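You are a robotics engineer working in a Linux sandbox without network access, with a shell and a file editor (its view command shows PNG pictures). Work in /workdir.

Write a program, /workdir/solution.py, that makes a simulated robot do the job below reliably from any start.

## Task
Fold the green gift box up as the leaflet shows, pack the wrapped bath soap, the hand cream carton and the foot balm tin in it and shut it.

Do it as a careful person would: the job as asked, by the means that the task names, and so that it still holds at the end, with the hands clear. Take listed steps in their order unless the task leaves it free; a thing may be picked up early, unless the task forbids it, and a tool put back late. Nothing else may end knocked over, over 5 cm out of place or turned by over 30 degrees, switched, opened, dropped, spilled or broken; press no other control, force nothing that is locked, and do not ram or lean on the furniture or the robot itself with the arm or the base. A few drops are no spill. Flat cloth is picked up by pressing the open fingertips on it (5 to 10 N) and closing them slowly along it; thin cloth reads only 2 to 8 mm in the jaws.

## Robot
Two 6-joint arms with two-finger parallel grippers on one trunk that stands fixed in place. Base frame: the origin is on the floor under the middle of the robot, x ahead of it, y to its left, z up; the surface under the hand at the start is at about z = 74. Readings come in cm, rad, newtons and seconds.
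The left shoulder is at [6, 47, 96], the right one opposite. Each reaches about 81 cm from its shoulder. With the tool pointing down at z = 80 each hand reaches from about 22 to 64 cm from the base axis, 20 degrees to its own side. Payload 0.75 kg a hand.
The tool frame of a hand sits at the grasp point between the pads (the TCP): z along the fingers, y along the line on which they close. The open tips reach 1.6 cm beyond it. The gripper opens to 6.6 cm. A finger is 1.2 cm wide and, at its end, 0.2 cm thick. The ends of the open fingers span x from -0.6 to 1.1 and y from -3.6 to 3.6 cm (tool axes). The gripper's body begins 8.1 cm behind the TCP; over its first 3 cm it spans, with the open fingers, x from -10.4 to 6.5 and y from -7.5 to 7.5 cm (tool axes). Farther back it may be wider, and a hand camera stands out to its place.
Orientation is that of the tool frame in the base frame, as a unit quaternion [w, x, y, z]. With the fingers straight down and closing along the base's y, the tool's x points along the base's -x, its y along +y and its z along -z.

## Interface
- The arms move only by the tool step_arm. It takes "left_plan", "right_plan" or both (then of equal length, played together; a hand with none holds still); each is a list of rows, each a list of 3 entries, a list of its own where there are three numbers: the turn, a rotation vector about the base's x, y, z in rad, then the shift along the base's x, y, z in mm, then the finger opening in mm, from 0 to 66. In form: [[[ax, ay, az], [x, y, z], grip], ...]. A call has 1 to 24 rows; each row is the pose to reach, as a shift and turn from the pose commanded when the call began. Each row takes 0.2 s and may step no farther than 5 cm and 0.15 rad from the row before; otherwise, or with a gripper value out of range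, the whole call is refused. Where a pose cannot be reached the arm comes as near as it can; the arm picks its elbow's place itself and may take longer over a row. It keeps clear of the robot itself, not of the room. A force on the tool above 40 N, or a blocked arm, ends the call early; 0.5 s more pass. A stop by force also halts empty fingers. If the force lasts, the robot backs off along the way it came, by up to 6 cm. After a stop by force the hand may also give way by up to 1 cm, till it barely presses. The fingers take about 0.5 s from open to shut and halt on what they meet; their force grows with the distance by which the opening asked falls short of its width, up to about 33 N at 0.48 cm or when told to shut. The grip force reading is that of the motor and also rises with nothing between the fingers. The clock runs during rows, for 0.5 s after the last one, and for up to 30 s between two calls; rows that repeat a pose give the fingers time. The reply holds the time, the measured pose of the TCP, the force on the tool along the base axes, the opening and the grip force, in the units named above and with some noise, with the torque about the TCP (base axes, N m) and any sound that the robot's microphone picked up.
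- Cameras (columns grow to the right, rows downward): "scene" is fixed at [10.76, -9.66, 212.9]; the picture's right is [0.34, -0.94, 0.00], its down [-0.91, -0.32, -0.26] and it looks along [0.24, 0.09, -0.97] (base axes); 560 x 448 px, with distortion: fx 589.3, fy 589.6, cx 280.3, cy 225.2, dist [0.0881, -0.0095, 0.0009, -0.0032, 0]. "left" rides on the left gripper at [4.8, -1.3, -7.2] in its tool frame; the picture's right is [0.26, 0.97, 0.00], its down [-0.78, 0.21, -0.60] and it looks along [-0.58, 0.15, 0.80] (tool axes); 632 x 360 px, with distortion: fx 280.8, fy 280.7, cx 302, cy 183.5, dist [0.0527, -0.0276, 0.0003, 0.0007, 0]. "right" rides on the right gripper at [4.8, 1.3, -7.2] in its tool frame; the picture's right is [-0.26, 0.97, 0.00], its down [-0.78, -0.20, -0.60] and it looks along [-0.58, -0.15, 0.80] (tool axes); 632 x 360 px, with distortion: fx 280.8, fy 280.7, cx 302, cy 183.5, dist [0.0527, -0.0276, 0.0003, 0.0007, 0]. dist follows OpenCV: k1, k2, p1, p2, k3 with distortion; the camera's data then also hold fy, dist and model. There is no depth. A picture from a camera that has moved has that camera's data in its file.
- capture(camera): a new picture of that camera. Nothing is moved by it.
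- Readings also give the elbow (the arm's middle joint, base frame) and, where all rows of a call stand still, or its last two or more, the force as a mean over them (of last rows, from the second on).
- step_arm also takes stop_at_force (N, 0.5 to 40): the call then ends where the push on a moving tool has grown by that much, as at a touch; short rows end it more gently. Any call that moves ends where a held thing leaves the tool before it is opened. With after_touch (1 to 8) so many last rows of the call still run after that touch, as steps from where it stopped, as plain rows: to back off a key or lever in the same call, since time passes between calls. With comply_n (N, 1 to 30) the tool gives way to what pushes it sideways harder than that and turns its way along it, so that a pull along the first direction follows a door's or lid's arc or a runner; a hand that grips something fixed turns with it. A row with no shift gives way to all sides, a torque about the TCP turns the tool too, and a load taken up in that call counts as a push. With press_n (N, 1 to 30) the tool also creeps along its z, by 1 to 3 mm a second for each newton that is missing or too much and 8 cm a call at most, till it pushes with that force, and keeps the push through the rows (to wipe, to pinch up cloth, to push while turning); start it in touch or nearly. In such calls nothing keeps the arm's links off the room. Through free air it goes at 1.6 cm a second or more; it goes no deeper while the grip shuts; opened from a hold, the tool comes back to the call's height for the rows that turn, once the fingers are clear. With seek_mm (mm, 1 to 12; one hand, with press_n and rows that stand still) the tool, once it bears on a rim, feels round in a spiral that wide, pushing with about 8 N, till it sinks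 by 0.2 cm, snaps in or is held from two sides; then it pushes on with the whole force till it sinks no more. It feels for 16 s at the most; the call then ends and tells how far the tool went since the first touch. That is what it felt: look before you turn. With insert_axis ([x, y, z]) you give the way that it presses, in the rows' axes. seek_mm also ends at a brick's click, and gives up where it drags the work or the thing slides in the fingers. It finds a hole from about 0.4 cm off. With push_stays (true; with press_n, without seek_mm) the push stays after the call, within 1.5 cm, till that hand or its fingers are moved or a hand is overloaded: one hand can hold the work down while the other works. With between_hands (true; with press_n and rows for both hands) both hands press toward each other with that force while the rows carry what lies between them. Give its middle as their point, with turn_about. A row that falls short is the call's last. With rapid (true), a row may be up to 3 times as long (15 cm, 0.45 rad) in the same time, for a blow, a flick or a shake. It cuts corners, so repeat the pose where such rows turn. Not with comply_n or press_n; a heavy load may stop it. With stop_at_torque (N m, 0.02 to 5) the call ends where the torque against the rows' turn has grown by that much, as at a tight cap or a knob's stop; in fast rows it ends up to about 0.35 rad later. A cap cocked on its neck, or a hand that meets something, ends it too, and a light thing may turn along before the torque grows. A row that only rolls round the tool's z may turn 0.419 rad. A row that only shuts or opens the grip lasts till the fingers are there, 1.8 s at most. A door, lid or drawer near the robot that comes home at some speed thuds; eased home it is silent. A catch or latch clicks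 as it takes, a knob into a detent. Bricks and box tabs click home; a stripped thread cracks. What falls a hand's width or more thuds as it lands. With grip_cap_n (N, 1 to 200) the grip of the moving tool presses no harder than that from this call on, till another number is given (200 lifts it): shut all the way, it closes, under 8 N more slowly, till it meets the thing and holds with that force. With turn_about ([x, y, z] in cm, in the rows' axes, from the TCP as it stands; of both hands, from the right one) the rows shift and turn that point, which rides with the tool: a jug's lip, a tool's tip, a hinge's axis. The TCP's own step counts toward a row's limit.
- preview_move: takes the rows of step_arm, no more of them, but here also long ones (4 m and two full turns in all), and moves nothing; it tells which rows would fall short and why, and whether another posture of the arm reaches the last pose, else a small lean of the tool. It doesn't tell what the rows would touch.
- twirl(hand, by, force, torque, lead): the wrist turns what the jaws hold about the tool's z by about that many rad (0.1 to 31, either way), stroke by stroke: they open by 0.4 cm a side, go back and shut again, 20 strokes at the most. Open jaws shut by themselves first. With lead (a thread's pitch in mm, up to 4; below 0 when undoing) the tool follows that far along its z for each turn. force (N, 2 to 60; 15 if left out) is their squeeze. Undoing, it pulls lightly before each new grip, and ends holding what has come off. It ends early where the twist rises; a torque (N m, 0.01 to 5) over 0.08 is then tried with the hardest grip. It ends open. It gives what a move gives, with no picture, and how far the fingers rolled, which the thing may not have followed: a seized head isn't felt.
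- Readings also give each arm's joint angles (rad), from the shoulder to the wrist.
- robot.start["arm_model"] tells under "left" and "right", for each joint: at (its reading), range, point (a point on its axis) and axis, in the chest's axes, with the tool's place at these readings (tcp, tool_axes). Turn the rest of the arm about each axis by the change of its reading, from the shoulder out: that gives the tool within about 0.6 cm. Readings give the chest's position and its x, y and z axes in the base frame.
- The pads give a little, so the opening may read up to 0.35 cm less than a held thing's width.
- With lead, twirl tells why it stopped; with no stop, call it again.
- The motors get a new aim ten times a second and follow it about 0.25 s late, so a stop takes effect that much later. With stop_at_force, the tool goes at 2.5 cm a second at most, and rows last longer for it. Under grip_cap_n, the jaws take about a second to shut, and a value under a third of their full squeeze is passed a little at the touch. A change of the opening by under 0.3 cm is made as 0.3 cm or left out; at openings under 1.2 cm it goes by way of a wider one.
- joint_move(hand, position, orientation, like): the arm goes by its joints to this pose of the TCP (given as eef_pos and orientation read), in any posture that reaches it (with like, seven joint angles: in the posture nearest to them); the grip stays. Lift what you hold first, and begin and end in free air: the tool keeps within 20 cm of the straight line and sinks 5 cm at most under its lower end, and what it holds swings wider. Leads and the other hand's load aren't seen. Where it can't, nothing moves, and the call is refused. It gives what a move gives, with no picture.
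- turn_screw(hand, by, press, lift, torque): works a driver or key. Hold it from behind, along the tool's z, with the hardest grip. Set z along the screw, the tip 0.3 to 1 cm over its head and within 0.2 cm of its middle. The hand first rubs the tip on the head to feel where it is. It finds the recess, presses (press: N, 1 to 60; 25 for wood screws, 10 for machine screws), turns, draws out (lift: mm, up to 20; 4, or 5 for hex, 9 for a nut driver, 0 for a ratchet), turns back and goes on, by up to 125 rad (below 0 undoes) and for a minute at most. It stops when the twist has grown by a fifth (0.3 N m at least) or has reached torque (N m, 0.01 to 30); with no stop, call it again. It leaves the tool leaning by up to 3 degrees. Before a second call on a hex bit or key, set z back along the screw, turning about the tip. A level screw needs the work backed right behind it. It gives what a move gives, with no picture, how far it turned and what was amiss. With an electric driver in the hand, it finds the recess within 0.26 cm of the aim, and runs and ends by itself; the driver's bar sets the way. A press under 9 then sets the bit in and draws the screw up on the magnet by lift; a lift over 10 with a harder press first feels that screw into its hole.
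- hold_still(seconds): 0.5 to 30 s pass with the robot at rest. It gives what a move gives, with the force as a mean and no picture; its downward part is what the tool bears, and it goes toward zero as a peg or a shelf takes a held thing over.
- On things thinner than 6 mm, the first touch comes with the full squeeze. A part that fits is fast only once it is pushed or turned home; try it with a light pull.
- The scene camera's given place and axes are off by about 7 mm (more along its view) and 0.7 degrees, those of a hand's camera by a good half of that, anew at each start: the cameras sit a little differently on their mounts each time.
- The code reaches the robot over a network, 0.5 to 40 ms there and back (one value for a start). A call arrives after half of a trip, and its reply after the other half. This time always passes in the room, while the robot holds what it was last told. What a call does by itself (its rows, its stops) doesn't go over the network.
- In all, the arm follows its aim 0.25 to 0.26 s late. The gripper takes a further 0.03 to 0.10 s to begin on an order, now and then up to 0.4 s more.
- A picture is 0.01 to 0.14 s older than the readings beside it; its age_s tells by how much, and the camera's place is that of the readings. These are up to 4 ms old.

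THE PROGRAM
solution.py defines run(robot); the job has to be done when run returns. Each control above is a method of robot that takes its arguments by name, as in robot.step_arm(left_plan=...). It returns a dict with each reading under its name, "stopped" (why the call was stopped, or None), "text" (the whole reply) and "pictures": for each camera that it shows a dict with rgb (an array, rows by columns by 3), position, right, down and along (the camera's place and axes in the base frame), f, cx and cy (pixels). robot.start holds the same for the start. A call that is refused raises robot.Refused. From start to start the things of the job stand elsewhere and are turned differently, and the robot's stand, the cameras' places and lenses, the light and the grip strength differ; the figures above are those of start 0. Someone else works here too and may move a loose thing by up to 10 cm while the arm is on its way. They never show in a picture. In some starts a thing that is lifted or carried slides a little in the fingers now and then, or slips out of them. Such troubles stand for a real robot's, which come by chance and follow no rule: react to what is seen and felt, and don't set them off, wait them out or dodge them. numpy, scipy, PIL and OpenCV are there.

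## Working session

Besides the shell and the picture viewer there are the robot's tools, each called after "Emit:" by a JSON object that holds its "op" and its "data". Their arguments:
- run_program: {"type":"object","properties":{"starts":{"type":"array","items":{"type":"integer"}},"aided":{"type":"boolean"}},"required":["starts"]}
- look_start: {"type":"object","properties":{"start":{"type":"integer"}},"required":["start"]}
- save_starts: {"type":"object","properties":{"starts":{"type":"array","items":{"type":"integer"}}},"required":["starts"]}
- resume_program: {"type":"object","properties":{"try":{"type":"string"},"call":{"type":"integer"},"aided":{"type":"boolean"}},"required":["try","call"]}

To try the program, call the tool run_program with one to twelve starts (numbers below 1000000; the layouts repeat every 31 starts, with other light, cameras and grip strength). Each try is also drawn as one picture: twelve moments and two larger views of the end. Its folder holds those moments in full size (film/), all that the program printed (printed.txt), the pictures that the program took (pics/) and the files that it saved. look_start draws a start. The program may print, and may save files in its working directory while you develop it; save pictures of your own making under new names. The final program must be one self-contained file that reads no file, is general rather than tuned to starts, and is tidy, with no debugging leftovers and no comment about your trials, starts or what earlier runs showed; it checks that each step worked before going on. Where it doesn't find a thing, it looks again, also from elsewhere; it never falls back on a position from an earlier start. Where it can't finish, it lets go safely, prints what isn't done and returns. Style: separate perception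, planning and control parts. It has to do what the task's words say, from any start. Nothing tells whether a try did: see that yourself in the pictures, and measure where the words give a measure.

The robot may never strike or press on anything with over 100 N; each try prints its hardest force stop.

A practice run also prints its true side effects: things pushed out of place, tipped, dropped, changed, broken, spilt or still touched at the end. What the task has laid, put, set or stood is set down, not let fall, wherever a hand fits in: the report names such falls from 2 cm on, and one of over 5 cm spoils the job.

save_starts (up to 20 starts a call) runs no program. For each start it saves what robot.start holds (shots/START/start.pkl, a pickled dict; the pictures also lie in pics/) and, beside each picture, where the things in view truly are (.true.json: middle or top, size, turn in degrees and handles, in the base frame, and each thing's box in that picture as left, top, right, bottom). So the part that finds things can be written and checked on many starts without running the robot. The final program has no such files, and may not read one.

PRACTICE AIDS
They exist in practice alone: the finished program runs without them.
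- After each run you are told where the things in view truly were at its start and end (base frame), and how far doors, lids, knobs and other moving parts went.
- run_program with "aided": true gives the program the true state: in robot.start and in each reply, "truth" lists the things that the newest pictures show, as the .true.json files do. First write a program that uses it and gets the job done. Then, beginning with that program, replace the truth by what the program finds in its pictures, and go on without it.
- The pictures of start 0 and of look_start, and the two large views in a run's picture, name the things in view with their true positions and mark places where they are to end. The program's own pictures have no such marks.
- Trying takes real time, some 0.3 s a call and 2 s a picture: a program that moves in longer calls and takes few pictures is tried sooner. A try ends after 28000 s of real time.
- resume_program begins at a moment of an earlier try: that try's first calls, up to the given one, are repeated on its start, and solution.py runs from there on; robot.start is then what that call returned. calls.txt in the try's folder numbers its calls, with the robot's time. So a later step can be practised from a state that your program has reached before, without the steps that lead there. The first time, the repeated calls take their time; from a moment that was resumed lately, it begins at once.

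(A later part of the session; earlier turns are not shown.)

View /workdir/tmp/ends.png

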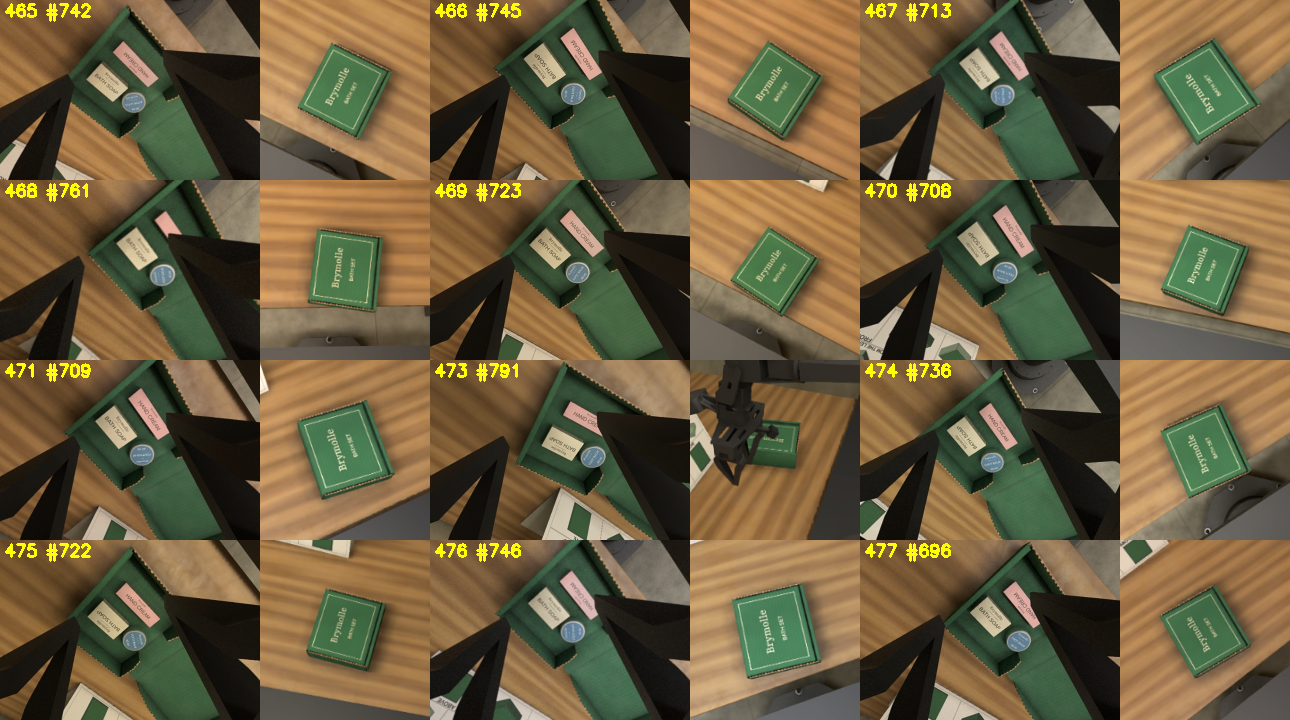

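```bash
python3 -c "
done={s%31 for s in [447,395,*range(455,472),*range(473,478)]}
todo=[r for r in range(31) if r not in done]; print(todo)
import random; random.seed(5)
print([random.randrange(3000,32000)*31+r for r in todo]+[random.randrange(100000,999999) for _ in range(12-len(todo))])"
```

```text
[7, 14, 15, 16, 17, 18, 19, 20]
[725748, 352484, 846501, 457204, 900753, 794362, 947813, 844584, 783704, 655787, 130414, 981168]
```

Emit:
{"op": "run_program", "data": {"starts": [725748,352484,846501,457204,900753,794362,947813,844584,783704,655787,130414,981168]}}

```text
start 725748: the program ran to its end; ended at 1491 s after 855 calls; force stops 0; side effects: none; picture: runs/156_start725748/film.png
truly, at the start (base frame, cm): green gift box middle [27.5, 19.8, 74.1], turned 26.0 degrees; wrapped bath soap middle [26.1, -13.7, 75.1], turned 9.0 degrees; green gift box inside top [27.4, 19.9, 74.3], turned 26.0 degrees; hand cream carton middle [33.0, -6.4, 75.1], turned -1.0 degrees; foot balm tin middle [45.3, -5.1, 75.1], turned -60.0 degrees; green gift box right side middle [38.6, 25.1, 74.1], turned to 0.0 degrees (shut 90.0, open 0.0); green gift box right front ear middle [43.4, 15.0, 74.1], turned to -0.0 degrees (shut 90.0, open 0.0); green gift box right back ear middle [33.7, 35.3, 74.1], turned to 0.0 degrees (shut 90.0, open 0.0); green gift box front wall middle [32.4, 9.6, 74.1], turned to -0.0 degrees (shut 90.0, open 0.0); green gift box back wall middle [22.6, 30.0, 74.1], turned to -0.0 degrees (shut 90.0, open 0.0); green gift box wall top middle [33.7, 6.9, 74.1], turned to -0.0 degrees (shut 90.0, open 0.0); green gift box inner wall middle [34.9, 4.2, 74.1], turned to -0.0 degrees (shut 90.0, open 0.0); leaflet middle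 [60.9, 27.7, 87.3], turned -86.0 degrees; green gift box left side middle [16.4, 14.5, 74.1], turned to 0.0 degrees (shut 90.0, open 0.0); green gift box left front ear middle [21.3, 4.3, 74.1], turned to -0.0 degrees (shut 90.0, open 0.0); green gift box right lid wing middle [27.9, 44.9, 74.1], turned to 0.0 degrees (shut 90.0, open 0.0)
truly, at the end (base frame, cm): green gift box middle [41.4, -0.6, 74.1], turned 22.0 degrees; wrapped bath soap middle [44.6, -1.8, 75.4], turned 112.0 degrees; foot balm tin middle [41.6, 3.9, 75.4], turned 79.0 degrees; leaflet middle [60.9, 27.7, 87.3], turned -86.0 degrees; green gift box wall top middle [44.4, -8.3, 79.5], turned to 86.1 degrees (shut 90.0, open 0.0); green gift box right back ear middle [44.5, 9.7, 76.8], turned to 89.5 degrees (shut 90.0, open 0.0); green gift box front wall middle [44.5, -8.6, 76.8], turned to 89.5 degrees (shut 90.0, open 0.0); green gift box back wall middle [38.1, 7.6, 76.8], turned to 87.7 degrees (shut 90.0, open 0.0); green gift box inner wall middle [44.3, -8.0, 76.9], turned to 93.1 degrees (shut 90.0, open 0.0); green gift box lid flap middle [44.1, -7.6, 76.6], turned to 85.2 degrees (shut 90.0, open 0.0)
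truly, parts that move: green gift box right side turns from 90 (shut) to 0 (open) degrees: 0 at the start, 0 to 145.7 on the way, 89.7 at the end; green gift box right front ear turns from 90 (shut) to 0 (open) degrees: -0 at the start, -27.8 to 155.3 on the way, 89.6 at the end; green gift box right back ear turns from 90 (shut) to 0 (open) degrees: 0 at the start, -27.7 to 160.4 on the way, 89.5 at the end; green gift box front wall turns from 90 (shut) to 0 (open) degrees: -0 at the start, -0.1 to 90.6 on the way, 89.5 at the end; green gift box back wall turns from 90 (shut) to 0 (open) degrees: -0 at the start, -1.4 to 90.7 on the way, 87.7 at the end; green gift box wall top turns from 90 (shut) to 0 (open) degrees: -0 at the start, -0.7 to 96.2 on the way, 86.1 at the end; green gift box inner wall turns from 90 (shut) to 0 (open) degrees: -0 at the start, -0.9 to 110.9 on the way, 93.1 at the end; green gift box left side turns from 90 (shut) to 0 (open) degrees: 0 at the start, 0 to 147.1 on the way, 89.7 at the end
The box is folded, packed and shut.

start 352484: the program ran to its end; ended at 1406 s after 776 calls; force stops 3, the hardest at 44 N; side effects: none; picture: runs/156_start352484/film.png
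truly, at the start (base frame, cm): green gift box middle [34.3, 4.1, 74.1], turned -22.0 degrees; wrapped bath soap middle [55.7, -23.9, 75.1], turned 14.0 degrees; green gift box inside top [34.4, 4.3, 74.3], turned -22.0 degrees; hand cream carton middle [28.6, -36.2, 75.1], turned -99.0 degrees; foot balm tin middle [24.2, -26.7, 75.1], turned 179.0 degrees; green gift box front wall middle [30.1, -6.4, 74.1], turned to -0.0 degrees (shut 90.0, open 0.0); green gift box left side middle [22.9, 8.7, 74.1], turned to 0.0 degrees (shut 90.0, open 0.0); green gift box left front ear middle [18.7, -1.8, 74.1], turned to -0.0 degrees (shut 90.0, open 0.0); green gift box wall top middle [29.0, -9.2, 74.1], turned to -0.0 degrees (shut 90.0, open 0.0); green gift box inner wall middle [27.9, -11.9, 74.1], turned to -0.0 degrees (shut 90.0, open 0.0); green gift box right front ear middle [41.5, -10.9, 74.1], turned to -0.0 degrees (shut 90.0, open 0.0); green gift box back wall middle [38.5, 14.6, 74.1], turned to -0.0 degrees (shut 90.0, open 0.0); green gift box right side middle [45.7, -0.5, 74.1], turned to 0.0 degrees (shut 90.0, open 0.0); green gift box left back ear middle [27.1, 19.1, 74.1], turned to 0.0 degrees (shut 90.0, open 0.0); green gift box right back ear middle [49.9, 10.0, 74.1], turned to 0.0 degrees (shut 90.0, open 0.0); green gift box lid middle [42.6, 24.6, 74.1], turned to 0.0 degrees (shut 90.0, open 0.0)
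truly, at the end (base frame, cm): green gift box middle [34.2, 0.7, 74.1], turned -8.0 degrees; wrapped bath soap middle [36.5, -2.2, 75.4], turned 82.0 degrees; foot balm tin middle [36.9, 5.6, 75.4], turned 82.0 degrees; green gift box wall top middle [33.1, -7.6, 79.5], turned to 83.2 degrees (shut 90.0, open 0.0); green gift box back wall middle [35.5, 9.3, 76.8], turned to 87.7 degrees (shut 90.0, open 0.0); green gift box right front ear middle [39.7, -8.5, 76.8], turned to 89.6 degrees (shut 90.0, open 0.0); green gift box front wall middle [33.0, -7.9, 76.8], turned to 89.5 degrees (shut 90.0, open 0.0); green gift box inner wall middle [33.1, -7.2, 76.9], turned to 96.0 degrees (shut 90.0, open 0.0); green gift box lid flap middle [33.2, -6.8, 76.9], turned to 86.3 degrees (shut 90.0, open 0.0); green gift box right back ear middle [42.1, 8.0, 76.8], turned to 89.5 degrees (shut 90.0, open 0.0)
truly, parts that move: green gift box front wall turns from 90 (shut) to 0 (open) degrees: -0 at the start, -0.1 to 91.4 on the way, 89.5 at the end; green gift box left side turns from 90 (shut) to 0 (open) degrees: 0 at the start, 0 to 146.7 on the way, 89.6 at the end; green gift box left front ear turns from 90 (shut) to 0 (open) degrees: -0 at the start, -27.9 to 160.6 on the way, 89.6 at the end; green gift box wall top turns from 90 (shut) to 0 (open) degrees: -0 at the start, -0.1 to 83.8 on the way, 83.2 at the end; green gift box inner wall turns from 90 (shut) to 0 (open) degrees: -0 at the start, -0 to 123.7 on the way, 96 at the end; green gift box right front ear turns from 90 (shut) to 0 (open) degrees: -0 at the start, -11.4 to 159.7 on the way, 89.6 at the end; green gift box back wall turns from 90 (shut) to 0 (open) degrees: -0 at the start, -1.6 to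 90.5 on the way, 87.7 at the end; green gift box right side turns from 90 (shut) to 0 (open) degrees: 0 at the start, 0 to 140.2 on the way, 89.6 at the end
Trying again: a move was stopped: stopped in row 10 (right hand): the force on the tool passed its limit at 40 N (the readings are from after the stop); the commanded pose is now the measured one.
Trying again: the inner wall did not come down.
Trying again: a move was stopped: stopped in row 13 (left hand): the force on the tool passed its limit at 40 N (the readings are from after the stop); the commanded pose is now the measured one.
Trying again: a move was stopped: stopped in row 6 (left hand): the force on the tool passed its limit at 44 N (the readings are from after the stop); the commanded pose is now the measured one.
The box is folded, packed and shut.

start 846501: the program ran to its end; ended at 1323 s after 721 calls; force stops 0; side effects: none; picture: runs/156_start846501/film.png
truly, at the start (base frame, cm): green gift box middle [28.3, 12.0, 74.1], turned 22.0 degrees; wrapped bath soap middle [25.7, -20.5, 75.1], turned 105.0 degrees; green gift box inside top [28.2, 12.2, 74.3], turned 22.0 degrees; hand cream carton middle [33.7, -14.7, 75.1], turned 97.0 degrees; foot balm tin middle [29.5, -33.4, 75.1], turned -138.0 degrees; green gift box front wall middle [32.5, 1.5, 74.1], turned to -0.0 degrees (shut 90.0, open 0.0); green gift box left side middle [16.8, 7.5, 74.1], turned to 0.0 degrees (shut 90.0, open 0.0); green gift box wall top middle [33.6, -1.3, 74.1], turned to -0.0 degrees (shut 90.0, open 0.0); green gift box left front ear middle [21.0, -3.0, 74.1], turned to -0.0 degrees (shut 90.0, open 0.0); green gift box inner wall middle [34.7, -4.0, 74.1], turned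 to -0.0 degrees (shut 90.0, open 0.0); green gift box back wall middle [24.1, 22.6, 74.1], turned to -0.0 degrees (shut 90.0, open 0.0); green gift box right side middle [39.7, 16.6, 74.1], turned to 0.0 degrees (shut 90.0, open 0.0); green gift box right front ear middle [43.9, 6.1, 74.1], turned to -0.0 degrees (shut 90.0, open 0.0); green gift box right back ear middle [35.5, 27.1, 74.1], turned to 0.0 degrees (shut 90.0, open 0.0); green gift box lid middle [20.1, 32.6, 74.1], turned to -0.0 degrees (shut 90.0, open 0.0); green gift box right lid wing middle [30.4, 37.1, 74.1], turned to 0.0 degrees (shut 90.0, open 0.0)
truly, at the end (base frame, cm): green gift box middle [35.4, 1.3, 74.1], turned -3.0 degrees; wrapped bath soap middle [38.0, -1.8, 75.4], turned 88.0 degrees; foot balm tin middle [37.5, 6.9, 75.4], turned -171.0 degrees; green gift box wall top middle [34.9, -7.0, 79.5], turned to 83.4 degrees (shut 90.0, open 0.0); green gift box back wall middle [35.9, 10.1, 76.8], turned to 87.7 degrees (shut 90.0, open 0.0); green gift box front wall middle [34.9, -7.4, 76.8], turned to 89.5 degrees (shut 90.0, open 0.0); green gift box inner wall middle [35.0, -6.7, 76.9], turned to 95.7 degrees (shut 90.0, open 0.0); green gift box right front ear middle [41.7, -7.4, 76.8], turned to 89.6 degrees (shut 90.0, open 0.0); green gift box lid flap middle [35.0, -6.2, 76.8], turned to 86.1 degrees (shut 90.0, open 0.0); green gift box right back ear middle [42.6, 9.3, 76.8], turned to 89.5 degrees (shut 90.0, open 0.0)
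truly, parts that move: green gift box front wall turns from 90 (shut) to 0 (open) degrees: -0 at the start, -0.1 to 90.5 on the way, 89.5 at the end; green gift box left side turns from 90 (shut) to 0 (open) degrees: 0 at the start, 0 to 148.9 on the way, 89.6 at the end; green gift box wall top turns from 90 (shut) to 0 (open) degrees: -0 at the start, -0.1 to 84.7 on the way, 83.4 at the end; green gift box left front ear turns from 90 (shut) to 0 (open) degrees: -0 at the start, -34.1 to 159.8 on the way, 89.6 at the end; green gift box inner wall turns from 90 (shut) to 0 (open) degrees: -0 at the start, -0.1 to 112.1 on the way, 95.7 at the end; green gift box back wall turns from 90 (shut) to 0 (open) degrees: -0 at the start, -0.6 to 90.6 on the way, 87.7 at the end; green gift box right side turns from 90 (shut) to 0 (open) degrees: 0 at the start, 0 to 142.1 on the way, 89.6 at the end; green gift box right front ear turns from 90 (shut) to 0 (open) degrees: -0 at the start, -15.9 to 158.1 on the way, 89.6 at the end
The box is folded, packed and shut.

start 457204: the program ran to its end; ended at 1369 s after 741 calls; force stops 0; side effects: none; picture: runs/156_start457204/film.png
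truly, at the start (base frame, cm): green gift box middle [32.6, 18.7, 74.1], turned -18.0 degrees; wrapped bath soap middle [37.0, -9.0, 75.1], turned 169.0 degrees; green gift box inside top [32.6, 18.9, 74.3], turned -18.0 degrees; hand cream carton middle [24.8, -13.8, 75.1], turned 60.0 degrees; foot balm tin middle [38.5, -23.0, 75.1], turned -1.0 degrees; green gift box front wall middle [29.0, 8.0, 74.1], turned to -0.0 degrees (shut 90.0, open 0.0); green gift box wall top middle [28.0, 5.1, 74.1], turned to -0.0 degrees (shut 90.0, open 0.0); green gift box right side middle [44.2, 14.9, 74.1], turned to 0.0 degrees (shut 90.0, open 0.0); green gift box right front ear middle [40.7, 4.2, 74.1], turned to -0.0 degrees (shut 90.0, open 0.0); green gift box inner wall middle [27.1, 2.4, 74.1], turned to -0.0 degrees (shut 90.0, open 0.0); green gift box left side middle [20.9, 22.6, 74.1], turned to 0.0 degrees (shut 90.0, open 0.0); green gift box back wall middle [36.1, 29.5, 74.1], turned to -0.0 degrees (shut 90.0, open 0.0); green gift box left front ear middle [17.3, 11.9, 74.1], turned to -0.0 degrees (shut 90.0, open 0.0); green gift box right back ear middle [47.8, 25.5, 74.1], turned to 0.0 degrees (shut 90.0, open 0.0); green gift box left back ear middle [24.4, 33.3, 74.1], turned to 0.0 degrees (shut 90.0, open 0.0); green gift box lid middle [39.5, 39.7, 74.1], turned to 0.0 degrees (shut 90.0, open 0.0)
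truly, at the end (base frame, cm): green gift box middle [38.2, -1.3, 74.1], turned -8.0 degrees; wrapped bath soap middle [40.5, -4.6, 75.4], turned -98.0 degrees; foot balm tin middle [40.6, 3.0, 75.4], turned -80.0 degrees; green gift box wall top middle [37.1, -9.6, 79.5], turned to 86.6 degrees (shut 90.0, open 0.0); green gift box front wall middle [37.1, -9.9, 76.8], turned to 89.5 degrees (shut 90.0, open 0.0); green gift box inner wall middle [37.2, -9.2, 76.9], turned to 92.6 degrees (shut 90.0, open 0.0); green gift box right front ear middle [43.8, -10.4, 76.8], turned to 89.6 degrees (shut 90.0, open 0.0); green gift box lid flap middle [37.2, -8.8, 76.9], turned to 86.3 degrees (shut 90.0, open 0.0); green gift box back wall middle [39.4, 7.4, 76.8], turned to 87.7 degrees (shut 90.0, open 0.0); green gift box right back ear middle [46.0, 6.1, 76.8], turned to 89.5 degrees (shut 90.0, open 0.0)
truly, parts that move: green gift box front wall turns from 90 (shut) to 0 (open) degrees: -0 at the start, -0.1 to 90.5 on the way, 89.5 at the end; green gift box wall top turns from 90 (shut) to 0 (open) degrees: -0 at the start, -0.1 to 96.5 on the way, 86.6 at the end; green gift box right side turns from 90 (shut) to 0 (open) degrees: 0 at the start, 0 to 141.4 on the way, 89.6 at the end; green gift box right front ear turns from 90 (shut) to 0 (open) degrees: -0 at the start, -13.8 to 157.5 on the way, 89.6 at the end; green gift box inner wall turns from 90 (shut) to 0 (open) degrees: -0 at the start, -0 to 112.1 on the way, 92.6 at the end; green gift box left side turns from 90 (shut) to 0 (open) degrees: 0 at the start, 0 to 142.4 on the way, 89.6 at the end; green gift box back wall turns from 90 (shut) to 0 (open) degrees: -0 at the start, -0.8 to 90.5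 on the way, 87.7 at the end; green gift box left front ear turns from 90 (shut) to 0 (open) degrees: -0 at the start, -20.7 to 160.7 on the way, 89.6 at the end
Trying again: a move was stopped: stopped in row 1 (left hand): the held thing left the tool; the commanded pose is now the measured one.
The box is folded, packed and shut.

start 900753: the program ran to its end; ended at 1329 s after 709 calls; force stops 0; side effects: none; picture: runs/156_start900753/film.png
truly, at the start (base frame, cm): green gift box middle [48.1, 4.8, 74.1], turned -13.0 degrees; wrapped bath soap middle [51.7, -24.2, 75.1], turned 167.0 degrees; green gift box inside top [48.2, 5.0, 74.3], turned -13.0 degrees; hand cream carton middle [39.3, -24.6, 75.1], turned 16.0 degrees; foot balm tin middle [56.0, -36.5, 75.1], turned 115.0 degrees; green gift box left side middle [36.2, 7.6, 74.1], turned to 0.0 degrees (shut 90.0, open 0.0); green gift box left front ear middle [33.6, -3.3, 74.1], turned to -0.0 degrees (shut 90.0, open 0.0); green gift box inner wall middle [44.2, -12.0, 74.1], turned to -0.0 degrees (shut 90.0, open 0.0); green gift box wall top middle [44.9, -9.1, 74.1], turned to -0.0 degrees (shut 90.0, open 0.0); green gift box left back ear middle [38.8, 18.6, 74.1], turned to 0.0 degrees (shut 90.0, open 0.0); green gift box front wall middle [45.6, -6.2, 74.1], turned to -0.0 degrees (shut 90.0, open 0.0); green gift box back wall middle [50.7, 15.8, 74.1], turned to -0.0 degrees (shut 90.0, open 0.0); green gift box right front ear middle [57.5, -8.9, 74.1], turned to -0.0 degrees (shut 90.0, open 0.0); green gift box left lid wing middle [42.3, 29.3, 74.1], turned to 0.0 degrees (shut 90.0, open 0.0)
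truly, at the end (base frame, cm): green gift box middle [37.2, 1.3, 74.1], turned -8.0 degrees; wrapped bath soap middle [39.6, -0.9, 75.4], turned -98.0 degrees; foot balm tin middle [39.6, 6.3, 75.4], turned 169.0 degrees; green gift box wall top middle [36.0, -7.0, 79.5], turned to 86.2 degrees (shut 90.0, open 0.0); green gift box back wall middle [38.5, 10.0, 76.8], turned to 88.2 degrees (shut 90.0, open 0.0); green gift box front wall middle [36.0, -7.3, 76.8], turned to 89.5 degrees (shut 90.0, open 0.0); green gift box right front ear middle [42.7, -7.9, 76.8], turned to 89.6 degrees (shut 90.0, open 0.0); green gift box inner wall middle [36.1, -6.6, 76.9], turned to 93.0 degrees (shut 90.0, open 0.0); green gift box lid flap middle [36.1, -6.1, 76.6], turned to 85.8 degrees (shut 90.0, open 0.0); green gift box right back ear middle [45.1, 8.6, 76.8], turned to 89.5 degrees (shut 90.0, open 0.0)
truly, parts that move: green gift box left side turns from 90 (shut) to 0 (open) degrees: 0 at the start, 0 to 140.2 on the way, 89.6 at the end; green gift box left front ear turns from 90 (shut) to 0 (open) degrees: -0 at the start, -12.5 to 161 on the way, 89.6 at the end; green gift box inner wall turns from 90 (shut) to 0 (open) degrees: -0 at the start, -0.1 to 110.6 on the way, 93 at the end; green gift box wall top turns from 90 (shut) to 0 (open) degrees: -0 at the start, -0.1 to 94.4 on the way, 86.2 at the end; green gift box left back ear turns from 90 (shut) to 0 (open) degrees: 0 at the start, -12.5 to 160.9 on the way, 89.5 at the end; green gift box front wall turns from 90 (shut) to 0 (open) degrees: -0 at the start, -0.1 to 90.5 on the way, 89.5 at the end; green gift box back wall turns from 90 (shut) to 0 (open) degrees: -0 at the start, -1 to 90.6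 on the way, 88.2 at the end; green gift box right front ear turns from 90 (shut) to 0 (open) degrees: -0 at the start, -35.2 to 158.6 on the way, 89.6 at the end
The box is folded, packed and shut.

start 794362: the program ran to its end; ended at 1429 s after 813 calls; force stops 3, the hardest at 50 N; side effects: none; picture: runs/156_start794362/film.png
truly, at the start (base frame, cm): green gift box middle [45.6, 15.0, 74.1], turned 7.0 degrees; wrapped bath soap middle [45.8, -11.0, 75.1], turned -78.0 degrees; green gift box inside top [45.6, 15.2, 74.3], turned 7.0 degrees; hand cream carton middle [46.5, -26.1, 75.1], turned 90.0 degrees; foot balm tin middle [39.5, -23.8, 75.1], turned 104.0 degrees; green gift box left side middle [33.3, 13.6, 74.1], turned to 0.0 degrees (shut 90.0, open 0.0); green gift box left back ear middle [32.1, 24.8, 74.1], turned to 0.0 degrees (shut 90.0, open 0.0); green gift box back wall middle [44.3, 26.2, 74.1], turned to -0.0 degrees (shut 90.0, open 0.0); green gift box left front ear middle [34.7, 2.4, 74.1], turned to -0.0 degrees (shut 90.0, open 0.0); green gift box front wall middle [46.9, 3.7, 74.1], turned to -0.0 degrees (shut 90.0, open 0.0); green gift box wall top middle [47.2, 0.8, 74.1], turned to -0.0 degrees (shut 90.0, open 0.0); green gift box right side middle [57.8, 16.4, 74.1], turned to 0.0 degrees (shut 90.0, open 0.0); green gift box inner wall middle [47.6, -2.1, 74.1], turned to -0.0 degrees (shut 90.0, open 0.0); green gift box right back ear middle [56.5, 27.6, 74.1], turned to 0.0 degrees (shut 90.0, open 0.0); green gift box left lid wing middle [31.8, 36.0, 74.1], turned to 0.0 degrees (shut 90.0, open 0.0); green gift box lid middle [43.0, 37.0, 74.1], turned to 0.0 degrees (shut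 90.0, open 0.0)
truly, at the end (base frame, cm): green gift box middle [36.3, 1.2, 74.1], turned -2.0 degrees; wrapped bath soap middle [38.9, -1.1, 75.4], turned -91.0 degrees; foot balm tin middle [38.1, 6.3, 75.4], turned 132.0 degrees; green gift box wall top middle [36.0, -7.2, 79.5], turned to 86.4 degrees (shut 90.0, open 0.0); green gift box front wall middle [36.0, -7.5, 76.8], turned to 89.5 degrees (shut 90.0, open 0.0); green gift box inner wall middle [36.0, -6.8, 76.9], turned to 92.8 degrees (shut 90.0, open 0.0); green gift box right back ear middle [43.3, 9.3, 76.8], turned to 89.5 degrees (shut 90.0, open 0.0); green gift box lid flap middle [36.0, -6.3, 76.8], turned to 86.0 degrees (shut 90.0, open 0.0); green gift box right front ear middle [42.7, -7.4, 76.8], turned to 89.6 degrees (shut 90.0, open 0.0); leaflet middle [71.9, 33.7, 87.3], turned -92.0 degrees
truly, parts that move: green gift box left side turns from 90 (shut) to 0 (open) degrees: 0 at the start, 0 to 146.3 on the way, 89.6 at the end; green gift box left back ear turns from 90 (shut) to 0 (open) degrees: 0 at the start, -26.9 to 158.9 on the way, 89.5 at the end; green gift box back wall turns from 90 (shut) to 0 (open) degrees: -0 at the start, -1.6 to 90.6 on the way, 87.7 at the end; green gift box left front ear turns from 90 (shut) to 0 (open) degrees: -0 at the start, -10.2 to 160.5 on the way, 89.6 at the end; green gift box front wall turns from 90 (shut) to 0 (open) degrees: -0 at the start, -0.1 to 90.5 on the way, 89.5 at the end; green gift box wall top turns from 90 (shut) to 0 (open) degrees: -0 at the start, -0.1 to 97.5 on the way, 86.4 at the end; green gift box right side turns from 90 (shut) to 0 (open) degrees: 0 at the start, 0 to 143.4 on the way, 89.6 at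 the end; green gift box inner wall turns from 90 (shut) to 0 (open) degrees: -0 at the start, -0.1 to 108.5 on the way, 92.8 at the end
Trying again: a move was stopped: stopped in row 6 (left hand): the force on the tool passed its limit at 40 N (the readings are from after the stop); the commanded pose is now the measured one.
Trying again: a move was stopped: stopped in row 7 (left hand): the force on the tool passed its limit at 40 N (the readings are from after the stop); the commanded pose is now the measured one.
Trying again: a move was stopped: stopped in row 4 (left hand): the force on the tool passed its limit at 50 N (the readings are from after the stop); the commanded pose is now the measured one.
The box is folded, packed and shut.

start 947813: the program ran to its end; ended at 1303 s after 704 calls; force stops 0; side effects: none; picture: runs/156_start947813/film.png
truly, at the start (base frame, cm): green gift box middle [48.1, 10.4, 74.1], turned -2.0 degrees; wrapped bath soap middle [58.4, -23.0, 75.1], turned 72.0 degrees; green gift box inside top [48.1, 10.6, 74.3], turned -2.0 degrees; hand cream carton middle [45.9, -22.4, 75.1], turned 118.0 degrees; foot balm tin middle [69.4, -21.6, 75.1], turned 115.0 degrees; green gift box inner wall middle [47.4, -6.8, 74.1], turned to -0.0 degrees (shut 90.0, open 0.0); green gift box left side middle [35.8, 10.9, 74.1], turned to 0.0 degrees (shut 90.0, open 0.0); green gift box wall top middle [47.5, -3.9, 74.1], turned to -0.0 degrees (shut 90.0, open 0.0); green gift box left front ear middle [35.4, -0.3, 74.1], turned to -0.0 degrees (shut 90.0, open 0.0); green gift box front wall middle [47.6, -0.9, 74.1], turned to -0.0 degrees (shut 90.0, open 0.0); green gift box left back ear middle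 [36.3, 22.2, 74.1], turned to 0.0 degrees (shut 90.0, open 0.0); green gift box right front ear middle [59.9, -1.3, 74.1], turned to -0.0 degrees (shut 90.0, open 0.0); green gift box back wall middle [48.6, 21.7, 74.1], turned to -0.0 degrees (shut 90.0, open 0.0); green gift box left lid wing middle [37.8, 33.3, 74.1], turned to 0.0 degrees (shut 90.0, open 0.0); green gift box lid middle [49.0, 32.5, 74.1], turned to 0.0 degrees (shut 90.0, open 0.0); green gift box right side middle [60.4, 9.9, 74.1], turned to 0.0 degrees (shut 90.0, open 0.0)
truly, at the end (base frame, cm): green gift box middle [37.4, -0.2, 74.1], turned -6.0 degrees; wrapped bath soap middle [39.6, -2.8, 75.4], turned 85.0 degrees; green gift box inside top [37.4, 0.0, 74.3], turned -6.0 degrees; foot balm tin middle [39.4, 4.4, 75.4], turned -170.0 degrees; green gift box wall top middle [36.5, -8.5, 79.5], turned to 90.3 degrees (shut 90.0, open 0.0); green gift box front wall middle [36.5, -8.8, 76.8], turned to 89.5 degrees (shut 90.0, open 0.0); green gift box inner wall middle [36.5, -8.1, 76.8], turned to 89.0 degrees (shut 90.0, open 0.0); green gift box back wall middle [38.2, 8.5, 76.8], turned to 88.3 degrees (shut 90.0, open 0.0); green gift box right front ear middle [43.2, -9.2, 76.8], turned to 89.6 degrees (shut 90.0, open 0.0); green gift box lid flap middle [36.6, -7.7, 76.6], turned to 85.9 degrees (shut 90.0, open 0.0); green gift box right back ear middle [44.9, 7.4, 76.8], turned to 89.5 degrees (shut 90.0, open 0.0)
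truly, parts that move: green gift box inner wall turns from 90 (shut) to 0 (open) degrees: -0 at the start, -0.1 to 108.9 on the way, 89 at the end; green gift box left side turns from 90 (shut) to 0 (open) degrees: 0 at the start, 0 to 151.1 on the way, 89.6 at the end; green gift box wall top turns from 90 (shut) to 0 (open) degrees: -0 at the start, -0.1 to 97.9 on the way, 90.3 at the end; green gift box left front ear turns from 90 (shut) to 0 (open) degrees: -0 at the start, -43.2 to 161.2 on the way, 89.6 at the end; green gift box front wall turns from 90 (shut) to 0 (open) degrees: -0 at the start, -0.1 to 90.7 on the way, 89.5 at the end; green gift box left back ear turns from 90 (shut) to 0 (open) degrees: 0 at the start, -43.1 to 160.7 on the way, 89.5 at the end; green gift box right front ear turns from 90 (shut) to 0 (open) degrees: -0 at the start, -37.5 to 159.7 on the way, 89.6 at the end; green gift box back wall turns from 90 (shut) to 0 (open) degrees: -0 at the start, -0.7 to 90.5 on the way, 88.3 at the end
The box is folded, packed and shut.

start 844584: the program ran to its end; ended at 1384 s after 764 calls; force stops 0; side effects: none; picture: runs/156_start844584/film.png
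truly, at the start (base frame, cm): green gift box middle [46.3, 14.1, 74.1], turned -8.0 degrees; wrapped bath soap middle [63.6, -14.8, 75.1], turned -74.0 degrees; green gift box inside top [46.4, 14.2, 74.3], turned -8.0 degrees; hand cream carton middle [49.0, -29.8, 75.1], turned -16.0 degrees; foot balm tin middle [28.9, -11.9, 75.1], turned 117.0 degrees; green gift box left side middle [34.1, 15.8, 74.1], turned to 0.0 degrees (shut 90.0, open 0.0); green gift box left front ear middle [32.6, 4.6, 74.1], turned to -0.0 degrees (shut 90.0, open 0.0); green gift box front wall middle [44.8, 2.8, 74.1], turned to -0.0 degrees (shut 90.0, open 0.0); green gift box wall top middle [44.4, -0.1, 74.1], turned to -0.0 degrees (shut 90.0, open 0.0); green gift box left back ear middle [35.7, 26.9, 74.1], turned to 0.0 degrees (shut 90.0, open 0.0); green gift box inner wall middle [44.0, -3.0, 74.1], turned to -0.0 degrees (shut 90.0, open 0.0); green gift box back wall middle [47.9, 25.3, 74.1], turned to -0.0 degrees (shut 90.0, open 0.0); green gift box right side middle [58.5, 12.4, 74.1], turned to 0.0 degrees (shut 90.0, open 0.0); green gift box right front ear middle [57.0, 1.2, 74.1], turned to -0.0 degrees (shut 90.0, open 0.0); green gift box left lid wing middle [38.3, 37.9, 74.1], turned to 0.0 degrees (shut 90.0, open 0.0); green gift box right back ear middle [60.1, 23.5, 74.1], turned to 0.0 degrees (shut 90.0, open 0.0)
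truly, at the end (base frame, cm): green gift box middle [35.3, 0.8, 74.1], turned -3.0 degrees; wrapped bath soap middle [37.9, -2.0, 75.4], turned -93.0 degrees; foot balm tin middle [37.7, 5.7, 75.4], turned -115.0 degrees; green gift box wall top middle [34.8, -7.5, 79.5], turned to 82.5 degrees (shut 90.0, open 0.0); green gift box back wall middle [35.8, 9.6, 76.8], turned to 87.7 degrees (shut 90.0, open 0.0); green gift box front wall middle [34.8, -7.9, 76.8], turned to 89.5 degrees (shut 90.0, open 0.0); green gift box right back ear middle [42.5, 8.8, 76.8], turned to 89.5 degrees (shut 90.0, open 0.0); green gift box inner wall middle [34.8, -7.2, 76.9], turned to 96.6 degrees (shut 90.0, open 0.0); green gift box right front ear middle [41.6, -7.9, 76.8], turned to 89.6 degrees (shut 90.0, open 0.0); green gift box lid flap middle [34.9, -6.7, 76.9], turned to 86.3 degrees (shut 90.0, open 0.0)
truly, parts that move: green gift box left side turns from 90 (shut) to 0 (open) degrees: 0 at the start, 0 to 145.2 on the way, 89.6 at the end; green gift box left front ear turns from 90 (shut) to 0 (open) degrees: -0 at the start, -25.4 to 160.9 on the way, 89.6 at the end; green gift box front wall turns from 90 (shut) to 0 (open) degrees: -0 at the start, -0.1 to 91.3 on the way, 89.5 at the end; green gift box wall top turns from 90 (shut) to 0 (open) degrees: -0 at the start, -0.1 to 83.8 on the way, 82.5 at the end; green gift box left back ear turns from 90 (shut) to 0 (open) degrees: 0 at the start, -25.4 to 159.8 on the way, 89.5 at the end; green gift box inner wall turns from 90 (shut) to 0 (open) degrees: -0 at the start, -0.1 to 119.5 on the way, 96.6 at the end; green gift box back wall turns from 90 (shut) to 0 (open) degrees: -0 at the start, -0.9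 to 90.5 on the way, 87.7 at the end; green gift box right side turns from 90 (shut) to 0 (open) degrees: 0 at the start, 0 to 142.9 on the way, 89.6 at the end
The box is folded, packed and shut.

start 783704: the program ran to its end; ended at 1435 s after 797 calls; force stops 0; side effects: none; picture: runs/156_start783704/film.png
truly, at the start (base frame, cm): green gift box middle [28.2, 14.6, 74.1], turned 21.0 degrees; wrapped bath soap middle [23.6, -19.4, 75.1], turned 116.0 degrees; green gift box inside top [28.1, 14.7, 74.3], turned 21.0 degrees; hand cream carton middle [46.5, -8.8, 75.1], turned -148.0 degrees; foot balm tin middle [39.4, -22.5, 75.1], turned 111.0 degrees; green gift box right side middle [39.7, 19.1, 74.1], turned to 0.0 degrees (shut 90.0, open 0.0); green gift box front wall middle [32.3, 4.0, 74.1], turned to -0.0 degrees (shut 90.0, open 0.0); green gift box right front ear middle [43.7, 8.6, 74.1], turned to -0.0 degrees (shut 90.0, open 0.0); green gift box wall top middle [33.4, 1.2, 74.1], turned to -0.0 degrees (shut 90.0, open 0.0); green gift box back wall middle [24.1, 25.1, 74.1], turned to -0.0 degrees (shut 90.0, open 0.0); green gift box inner wall middle [34.4, -1.5, 74.1], turned to -0.0 degrees (shut 90.0, open 0.0); green gift box right back ear middle [35.6, 29.5, 74.1], turned to 0.0 degrees (shut 90.0, open 0.0); green gift box left side middle [16.7, 10.1, 74.1], turned to 0.0 degrees (shut 90.0, open 0.0); green gift box left front ear middle [20.8, -0.4, 74.1], turned to -0.0 degrees (shut 90.0, open 0.0); green gift box lid middle [20.2, 35.2, 74.1], turned to -0.0 degrees (shut 90.0, open 0.0); green gift box right lid wing middle [30.5, 39.6, 74.1], turned to 0.0 degrees (shut 90.0, open 0.0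)
truly, at the end (base frame, cm): green gift box middle [39.0, -3.8, 74.1], turned -2.0 degrees; wrapped bath soap middle [41.5, -6.6, 75.4], turned 88.0 degrees; foot balm tin middle [40.6, 1.1, 75.4], turned -167.0 degrees; leaflet middle [62.1, 31.0, 87.3], turned -79.0 degrees; green gift box wall top middle [38.7, -12.1, 79.5], turned to 85.9 degrees (shut 90.0, open 0.0); green gift box front wall middle [38.7, -12.5, 76.8], turned to 89.5 degrees (shut 90.0, open 0.0); green gift box inner wall middle [38.7, -11.8, 76.9], turned to 93.3 degrees (shut 90.0, open 0.0); green gift box lid flap middle [38.7, -11.3, 76.6], turned to 85.7 degrees (shut 90.0, open 0.0); green gift box right front ear middle [45.5, -12.3, 76.8], turned to 89.6 degrees (shut 90.0, open 0.0); green gift box back wall middle [39.2, 5.0, 76.8], turned to 88.2 degrees (shut 90.0, open 0.0)
truly, parts that move: green gift box right side turns from 90 (shut) to 0 (open) degrees: 0 at the start, 0 to 145.7 on the way, 89.6 at the end; green gift box front wall turns from 90 (shut) to 0 (open) degrees: -0 at the start, -0.1 to 90.6 on the way, 89.5 at the end; green gift box right front ear turns from 90 (shut) to 0 (open) degrees: -0 at the start, -26.4 to 159.9 on the way, 89.6 at the end; green gift box wall top turns from 90 (shut) to 0 (open) degrees: -0 at the start, -0.1 to 86 on the way, 85.9 at the end; green gift box back wall turns from 90 (shut) to 0 (open) degrees: -0 at the start, -1.5 to 90.5 on the way, 88.2 at the end; green gift box inner wall turns from 90 (shut) to 0 (open) degrees: -0 at the start, -0.9 to 112.8 on the way, 93.3 at the end; green gift box right back ear turns from 90 (shut) to 0 (open) degrees: 0 at the start, -26.4 to 160.3 on the way, 89.5 at the end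; green gift box left side turns from 90 (shut) to 0 (open) degrees: 0 at the start, 0 to 145.5 on the way, 89.6 at the end
Trying again: the right hand cannot reach [ 53.5 -34.   88.4].
The box is folded, packed and shut.

start 655787: the program ran to its end; ended at 1341 s after 722 calls; force stops 0; side effects: none; picture: runs/156_start655787/film.png
truly, at the start (base frame, cm): green gift box middle [43.3, 13.4, 74.1], turned 31.0 degrees; wrapped bath soap middle [64.1, -19.5, 75.1], turned 84.0 degrees; green gift box inside top [43.2, 13.5, 74.3], turned 31.0 degrees; hand cream carton middle [46.1, -29.9, 75.1], turned -151.0 degrees; foot balm tin middle [61.6, -8.4, 75.1], turned 7.0 degrees; green gift box left side middle [32.7, 7.1, 74.1], turned to 0.0 degrees (shut 90.0, open 0.0); green gift box left back ear middle [26.9, 16.7, 74.1], turned to 0.0 degrees (shut 90.0, open 0.0); green gift box back wall middle [37.5, 23.1, 74.1], turned to -0.0 degrees (shut 90.0, open 0.0); green gift box left front ear middle [38.5, -2.6, 74.1], turned to -0.0 degrees (shut 90.0, open 0.0); green gift box front wall middle [49.1, 3.7, 74.1], turned to -0.0 degrees (shut 90.0, open 0.0); green gift box left lid wing middle [22.1, 26.9, 74.1], turned to 0.0 degrees (shut 90.0, open 0.0); green gift box wall top middle [50.7, 1.1, 74.1], turned to -0.0 degrees (shut 90.0, open 0.0); green gift box lid middle [31.9, 32.4, 74.1], turned to 0.0 degrees (shut 90.0, open 0.0); green gift box right side middle [53.8, 19.7, 74.1], turned to 0.0 degrees (shut 90.0, open 0.0); green gift box inner wall middle [52.2, -1.4, 74.1], turned to -0.0 degrees (shut 90.0, open 0.0); green gift box right back ear middle [48.0, 29.4, 74.1], turned to 0.0 degrees (shut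 90.0, open 0.0)
truly, at the end (base frame, cm): green gift box middle [37.1, 1.7, 74.1], turned -10.0 degrees; wrapped bath soap middle [38.8, -1.8, 75.4], turned 81.0 degrees; foot balm tin middle [39.3, 6.2, 75.4], turned 80.0 degrees; green gift box back wall middle [38.6, 10.3, 76.8], turned to 87.7 degrees (shut 90.0, open 0.0); green gift box wall top middle [35.6, -6.5, 79.5], turned to 81.8 degrees (shut 90.0, open 0.0); green gift box front wall middle [35.6, -6.8, 76.8], turned to 89.5 degrees (shut 90.0, open 0.0); green gift box right front ear middle [42.2, -7.7, 76.8], turned to 89.6 degrees (shut 90.0, open 0.0); green gift box inner wall middle [35.7, -6.1, 76.9], turned to 97.4 degrees (shut 90.0, open 0.0); green gift box right back ear middle [45.1, 8.8, 76.8], turned to 89.5 degrees (shut 90.0, open 0.0); green gift box lid flap middle [35.8, -5.7, 76.6], turned to 85.2 degrees (shut 90.0, open 0.0)
truly, parts that move: green gift box left side turns from 90 (shut) to 0 (open) degrees: 0 at the start, 0 to 140.4 on the way, 89.7 at the end; green gift box left back ear turns from 90 (shut) to 0 (open) degrees: 0 at the start, -12.3 to 157.8 on the way, 89.5 at the end; green gift box back wall turns from 90 (shut) to 0 (open) degrees: -0 at the start, -1.6 to 90.5 on the way, 87.7 at the end; green gift box left front ear turns from 90 (shut) to 0 (open) degrees: -0 at the start, -12 to 158.8 on the way, 89.6 at the end; green gift box front wall turns from 90 (shut) to 0 (open) degrees: -0 at the start, -0.1 to 92.1 on the way, 89.5 at the end; green gift box left lid wing turns from 90 (shut) to 0 (open) degrees: 0 at the start, 0 to 156.4 on the way, 88.9 at the end; green gift box wall top turns from 90 (shut) to 0 (open) degrees: -0 at the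 start, -0.1 to 83.4 on the way, 81.8 at the end; green gift box lid turns from 90 (shut) to 0 (open) degrees: 0 at the start, -0.9 to 94.6 on the way, 94.6 at the end
The box is folded, packed and shut.

start 130414: the program ran to its end; ended at 1442 s after 760 calls; force stops 1, the hardest at 40 N; side effects: none; picture: runs/156_start130414/film.png
truly, at the start (base frame, cm): green gift box middle [36.4, 15.5, 74.1], turned 23.0 degrees; wrapped bath soap middle [55.0, -27.7, 75.1], turned -53.0 degrees; green gift box inside top [36.3, 15.7, 74.3], turned 23.0 degrees; hand cream carton middle [52.8, -8.7, 75.1], turned 75.0 degrees; foot balm tin middle [37.9, -24.0, 75.1], turned 46.0 degrees; green gift box back wall middle [32.0, 26.0, 74.1], turned to -0.0 degrees (shut 90.0, open 0.0); green gift box right side middle [47.8, 20.2, 74.1], turned to 0.0 degrees (shut 90.0, open 0.0); green gift box front wall middle [40.7, 5.0, 74.1], turned to -0.0 degrees (shut 90.0, open 0.0); green gift box right back ear middle [43.4, 30.6, 74.1], turned to 0.0 degrees (shut 90.0, open 0.0); green gift box left side middle [25.0, 10.8, 74.1], turned to 0.0 degrees (shut 90.0, open 0.0); green gift box wall top middle [41.9, 2.3, 74.1], turned to -0.0 degrees (shut 90.0, open 0.0); green gift box right front ear middle [52.1, 9.8, 74.1], turned to -0.0 degrees (shut 90.0, open 0.0); green gift box left back ear middle [20.7, 21.2, 74.1], turned to 0.0 degrees (shut 90.0, open 0.0); green gift box inner wall middle [43.0, -0.4, 74.1], turned to -0.0 degrees (shut 90.0, open 0.0); green gift box left front ear middle [29.3, 0.4, 74.1], turned to -0.0 degrees (shut 90.0, open 0.0); green gift box lid middle [27.9, 35.9, 74.1], turned to -0.0 degrees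 (shut 90.0, open 0.0)
truly, at the end (base frame, cm): green gift box middle [39.0, -1.8, 74.1], turned 3.0 degrees; wrapped bath soap middle [41.6, -4.7, 75.4], turned -87.0 degrees; foot balm tin middle [40.6, 3.4, 75.4], turned 44.0 degrees; green gift box wall top middle [39.4, -10.2, 79.5], turned to 87.4 degrees (shut 90.0, open 0.0); green gift box front wall middle [39.4, -10.5, 76.8], turned to 89.5 degrees (shut 90.0, open 0.0); green gift box inner wall middle [39.4, -9.8, 76.9], turned to 91.8 degrees (shut 90.0, open 0.0); green gift box lid flap middle [39.4, -9.3, 76.6], turned to 85.4 degrees (shut 90.0, open 0.0); green gift box right front ear middle [46.1, -9.8, 76.8], turned to 89.6 degrees (shut 90.0, open 0.0); green gift box back wall middle [38.5, 6.9, 76.8], turned to 87.9 degrees (shut 90.0, open 0.0); green gift box right back ear middle [45.2, 6.9, 76.8], turned to 89.5 degrees (shut 90.0, open 0.0)
truly, parts that move: green gift box back wall turns from 90 (shut) to 0 (open) degrees: -0 at the start, -1.5 to 90.5 on the way, 87.9 at the end; green gift box right side turns from 90 (shut) to 0 (open) degrees: 0 at the start, 0 to 146.2 on the way, 89.7 at the end; green gift box front wall turns from 90 (shut) to 0 (open) degrees: -0 at the start, -0.1 to 90.5 on the way, 89.5 at the end; green gift box right back ear turns from 90 (shut) to 0 (open) degrees: 0 at the start, -27.2 to 156.4 on the way, 89.5 at the end; green gift box left side turns from 90 (shut) to 0 (open) degrees: 0 at the start, 0 to 142 on the way, 89.7 at the end; green gift box wall top turns from 90 (shut) to 0 (open) degrees: -0 at the start, -0.1 to 91.6 on the way, 87.4 at the end; green gift box right front ear turns from 90 (shut) to 0 (open) degrees: -0 at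 the start, -27.3 to 159.5 on the way, 89.6 at the end; green gift box left back ear turns from 90 (shut) to 0 (open) degrees: 0 at the start, -15.7 to 158.7 on the way, 89.5 at the end
Trying again: a move was stopped: stopped in row 7 (left hand): the force on the tool passed its limit at 40 N (the readings are from after the stop); the commanded pose is now the measured one.
The box is folded, packed and shut.

start 981168: the program ran to its end; ended at 1417 s after 791 calls; force stops 0; side effects: none; picture: runs/156_start981168/film.png
truly, at the start (base frame, cm): green gift box middle [45.6, 15.0, 74.1], turned 7.0 degrees; wrapped bath soap middle [45.8, -11.0, 75.1], turned -78.0 degrees; green gift box inside top [45.5, 15.2, 74.3], turned 7.0 degrees; hand cream carton middle [46.5, -26.1, 75.1], turned 90.0 degrees; foot balm tin middle [39.5, -23.7, 75.1], turned 104.0 degrees; green gift box left side middle [33.3, 13.6, 74.1], turned to 0.0 degrees (shut 90.0, open 0.0); green gift box left front ear middle [34.7, 2.4, 74.1], turned to -0.0 degrees (shut 90.0, open 0.0); green gift box front wall middle [46.9, 3.7, 74.1], turned to -0.0 degrees (shut 90.0, open 0.0); green gift box wall top middle [47.2, 0.8, 74.1], turned to -0.0 degrees (shut 90.0, open 0.0); green gift box left back ear middle [32.0, 24.8, 74.1], turned to 0.0 degrees (shut 90.0, open 0.0); green gift box inner wall middle [47.6, -2.1, 74.1], turned to -0.0 degrees (shut 90.0, open 0.0); green gift box back wall middle [44.3, 26.3, 74.1], turned to -0.0 degrees (shut 90.0, open 0.0); green gift box right side middle [57.8, 16.4, 74.1], turned to 0.0 degrees (shut 90.0, open 0.0); green gift box right front ear middle [59.1, 5.2, 74.1], turned to -0.0 degrees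 (shut 90.0, open 0.0); green gift box left lid wing middle [31.8, 36.0, 74.1], turned to 0.0 degrees (shut 90.0, open 0.0); green gift box right back ear middle [56.5, 27.6, 74.1], turned to 0.0 degrees (shut 90.0, open 0.0)
truly, at the end (base frame, cm): green gift box middle [37.1, -0.8, 74.1], turned -9.0 degrees; wrapped bath soap middle [38.9, -4.5, 75.4], turned 82.0 degrees; green gift box wall top middle [35.9, -9.1, 79.5], turned to 86.5 degrees (shut 90.0, open 0.0); green gift box front wall middle [35.8, -9.4, 76.8], turned to 89.5 degrees (shut 90.0, open 0.0); green gift box right front ear middle [42.5, -10.1, 76.8], turned to 89.6 degrees (shut 90.0, open 0.0); green gift box inner wall middle [35.9, -8.7, 76.9], turned to 92.7 degrees (shut 90.0, open 0.0); green gift box lid flap middle [36.0, -8.3, 77.1], turned to 87.0 degrees (shut 90.0, open 0.0); green gift box back wall middle [38.4, 7.8, 76.8], turned to 87.6 degrees (shut 90.0, open 0.0); leaflet middle [71.9, 33.7, 87.3], turned -92.0 degrees
truly, parts that move: green gift box left side turns from 90 (shut) to 0 (open) degrees: 0 at the start, 0 to 146.7 on the way, 89.6 at the end; green gift box left front ear turns from 90 (shut) to 0 (open) degrees: -0 at the start, -33.6 to 160.9 on the way, 89.6 at the end; green gift box front wall turns from 90 (shut) to 0 (open) degrees: -0 at the start, -0.1 to 90.5 on the way, 89.5 at the end; green gift box wall top turns from 90 (shut) to 0 (open) degrees: -0 at the start, -0.1 to 95.2 on the way, 86.5 at the end; green gift box left back ear turns from 90 (shut) to 0 (open) degrees: 0 at the start, -33.6 to 157.7 on the way, 89.5 at the end; green gift box inner wall turns from 90 (shut) to 0 (open) degrees: -0 at the start, -0.1 to 106.5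 on the way, 92.7 at the end; green gift box back wall turns from 90 (shut) to 0 (open) degrees: -0 at the start, -1.5 to 90.6 on the way, 87.6 at the end; green gift box right side turns from 90 (shut) to 0 (open) degrees: 0 at the start, 0 to 145.2 on the way, 89.6 at the end
Trying again: a move was stopped: stopped in row 1 (left hand): the held thing left the tool; the commanded pose is now the measured one.
The box is folded, packed and shut.
```

```bash
cd /workdir; python3 dev/ends.py 156; cmp solution.py tmp/solution_154.py && cmp solution.py runs/156_start981168/solution.py && echo same; python3 dev/lint.py; for d in runs/15[456]_*; do echo "$(basename $d): $(grep -c 'Trying again' $d/printed.txt) retries; $(grep -c 'held thing left' $d/printed.txt) slips; $(tail -1 $d/printed.txt)"; done; head -5 runs/156_start457204/calls.txt; grep -il "held thing left" runs/15[456]_*/calls.txt | wc -l
```

```text
same
unused def run
154_start395: 2 retries; 0 slips; The box is folded, packed and shut.
154_start447: 1 retries; 0 slips; The box is folded, packed and shut.
154_start455: 0 retries; 0 slips; The box is folded, packed and shut.
154_start456: 0 retries; 0 slips; The box is folded, packed and shut.
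154_start457: 1 retries; 0 slips; The box is folded, packed and shut.
154_start458: 2 retries; 1 slips; The box is folded, packed and shut.
154_start459: 0 retries; 0 slips; The box is folded, packed and shut.
154_start460: 0 retries; 0 slips; The box is folded, packed and shut.
154_start461: 0 retries; 0 slips; The box is folded, packed and shut.
154_start462: 1 retries; 0 slips; The box is folded, packed and shut.
154_start463: 2 retries; 0 slips; The box is folded, packed and shut.
154_start464: 2 retries; 0 slips; The box is folded, packed and shut.
155_start465: 0 retries; 0 slips; The box is folded, packed and shut.
155_start466: 1 retries; 0 slips; The box is folded, packed and shut.
155_start467: 0 retries; 0 slips; The box is folded, packed and shut.
155_start468: 1 retries; 0 slips; The box is folded, packed and shut.
155_start469: 1 retries; 1 slips; The box is folded, packed and shut.
155_start470: 0 retries; 0 slips; The box is folded, packed and shut.
155_start471: 1 retries; 0 slips; The box is folded, packed and shut.
155_start473: 2 retries; 0 slips; The box is folded, packed and shut.
155_start474: 2 retries; 1 slips; The box is folded, packed and shut.
155_start475: 0 retries; 0 slips; The box is folded, packed and shut.
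155_start476: 2 retries; 0 slips; The box is folded, packed and shut.
155_start477: 0 retries; 0 slips; The box is folded, packed and shut.
156_start130414: 1 retries; 0 slips; The box is folded, packed and shut.
156_start352484: 4 retries; 0 slips; The box is folded, packed and shut.
156_start457204: 1 retries; 1 slips; The box is folded, packed and shut.
156_start655787: 0 retries; 0 slips; The box is folded, packed and shut.
156_start725748: 0 retries; 0 slips; The box is folded, packed and shut.
156_start783704: 1 retries; 0 slips; The box is folded, packed and shut.
156_start794362: 3 retries; 0 slips; The box is folded, packed and shut.
156_start844584: 0 retries; 0 slips; The box is folded, packed and shut.
156_start846501: 0 retries; 0 slips; The box is folded, packed and shut.
156_start900753: 0 retries; 0 slips; The box is folded, packed and shut.
156_start947813: 0 retries; 0 slips; The box is folded, packed and shut.
156_start981168: 1 retries; 1 slips; The box is folded, packed and shut.
1 1.6 s capture
2 4.1 s step_arm
3 6.0 s step_arm
4 6.0 s capture
5 8.6 s step_arm
0
```

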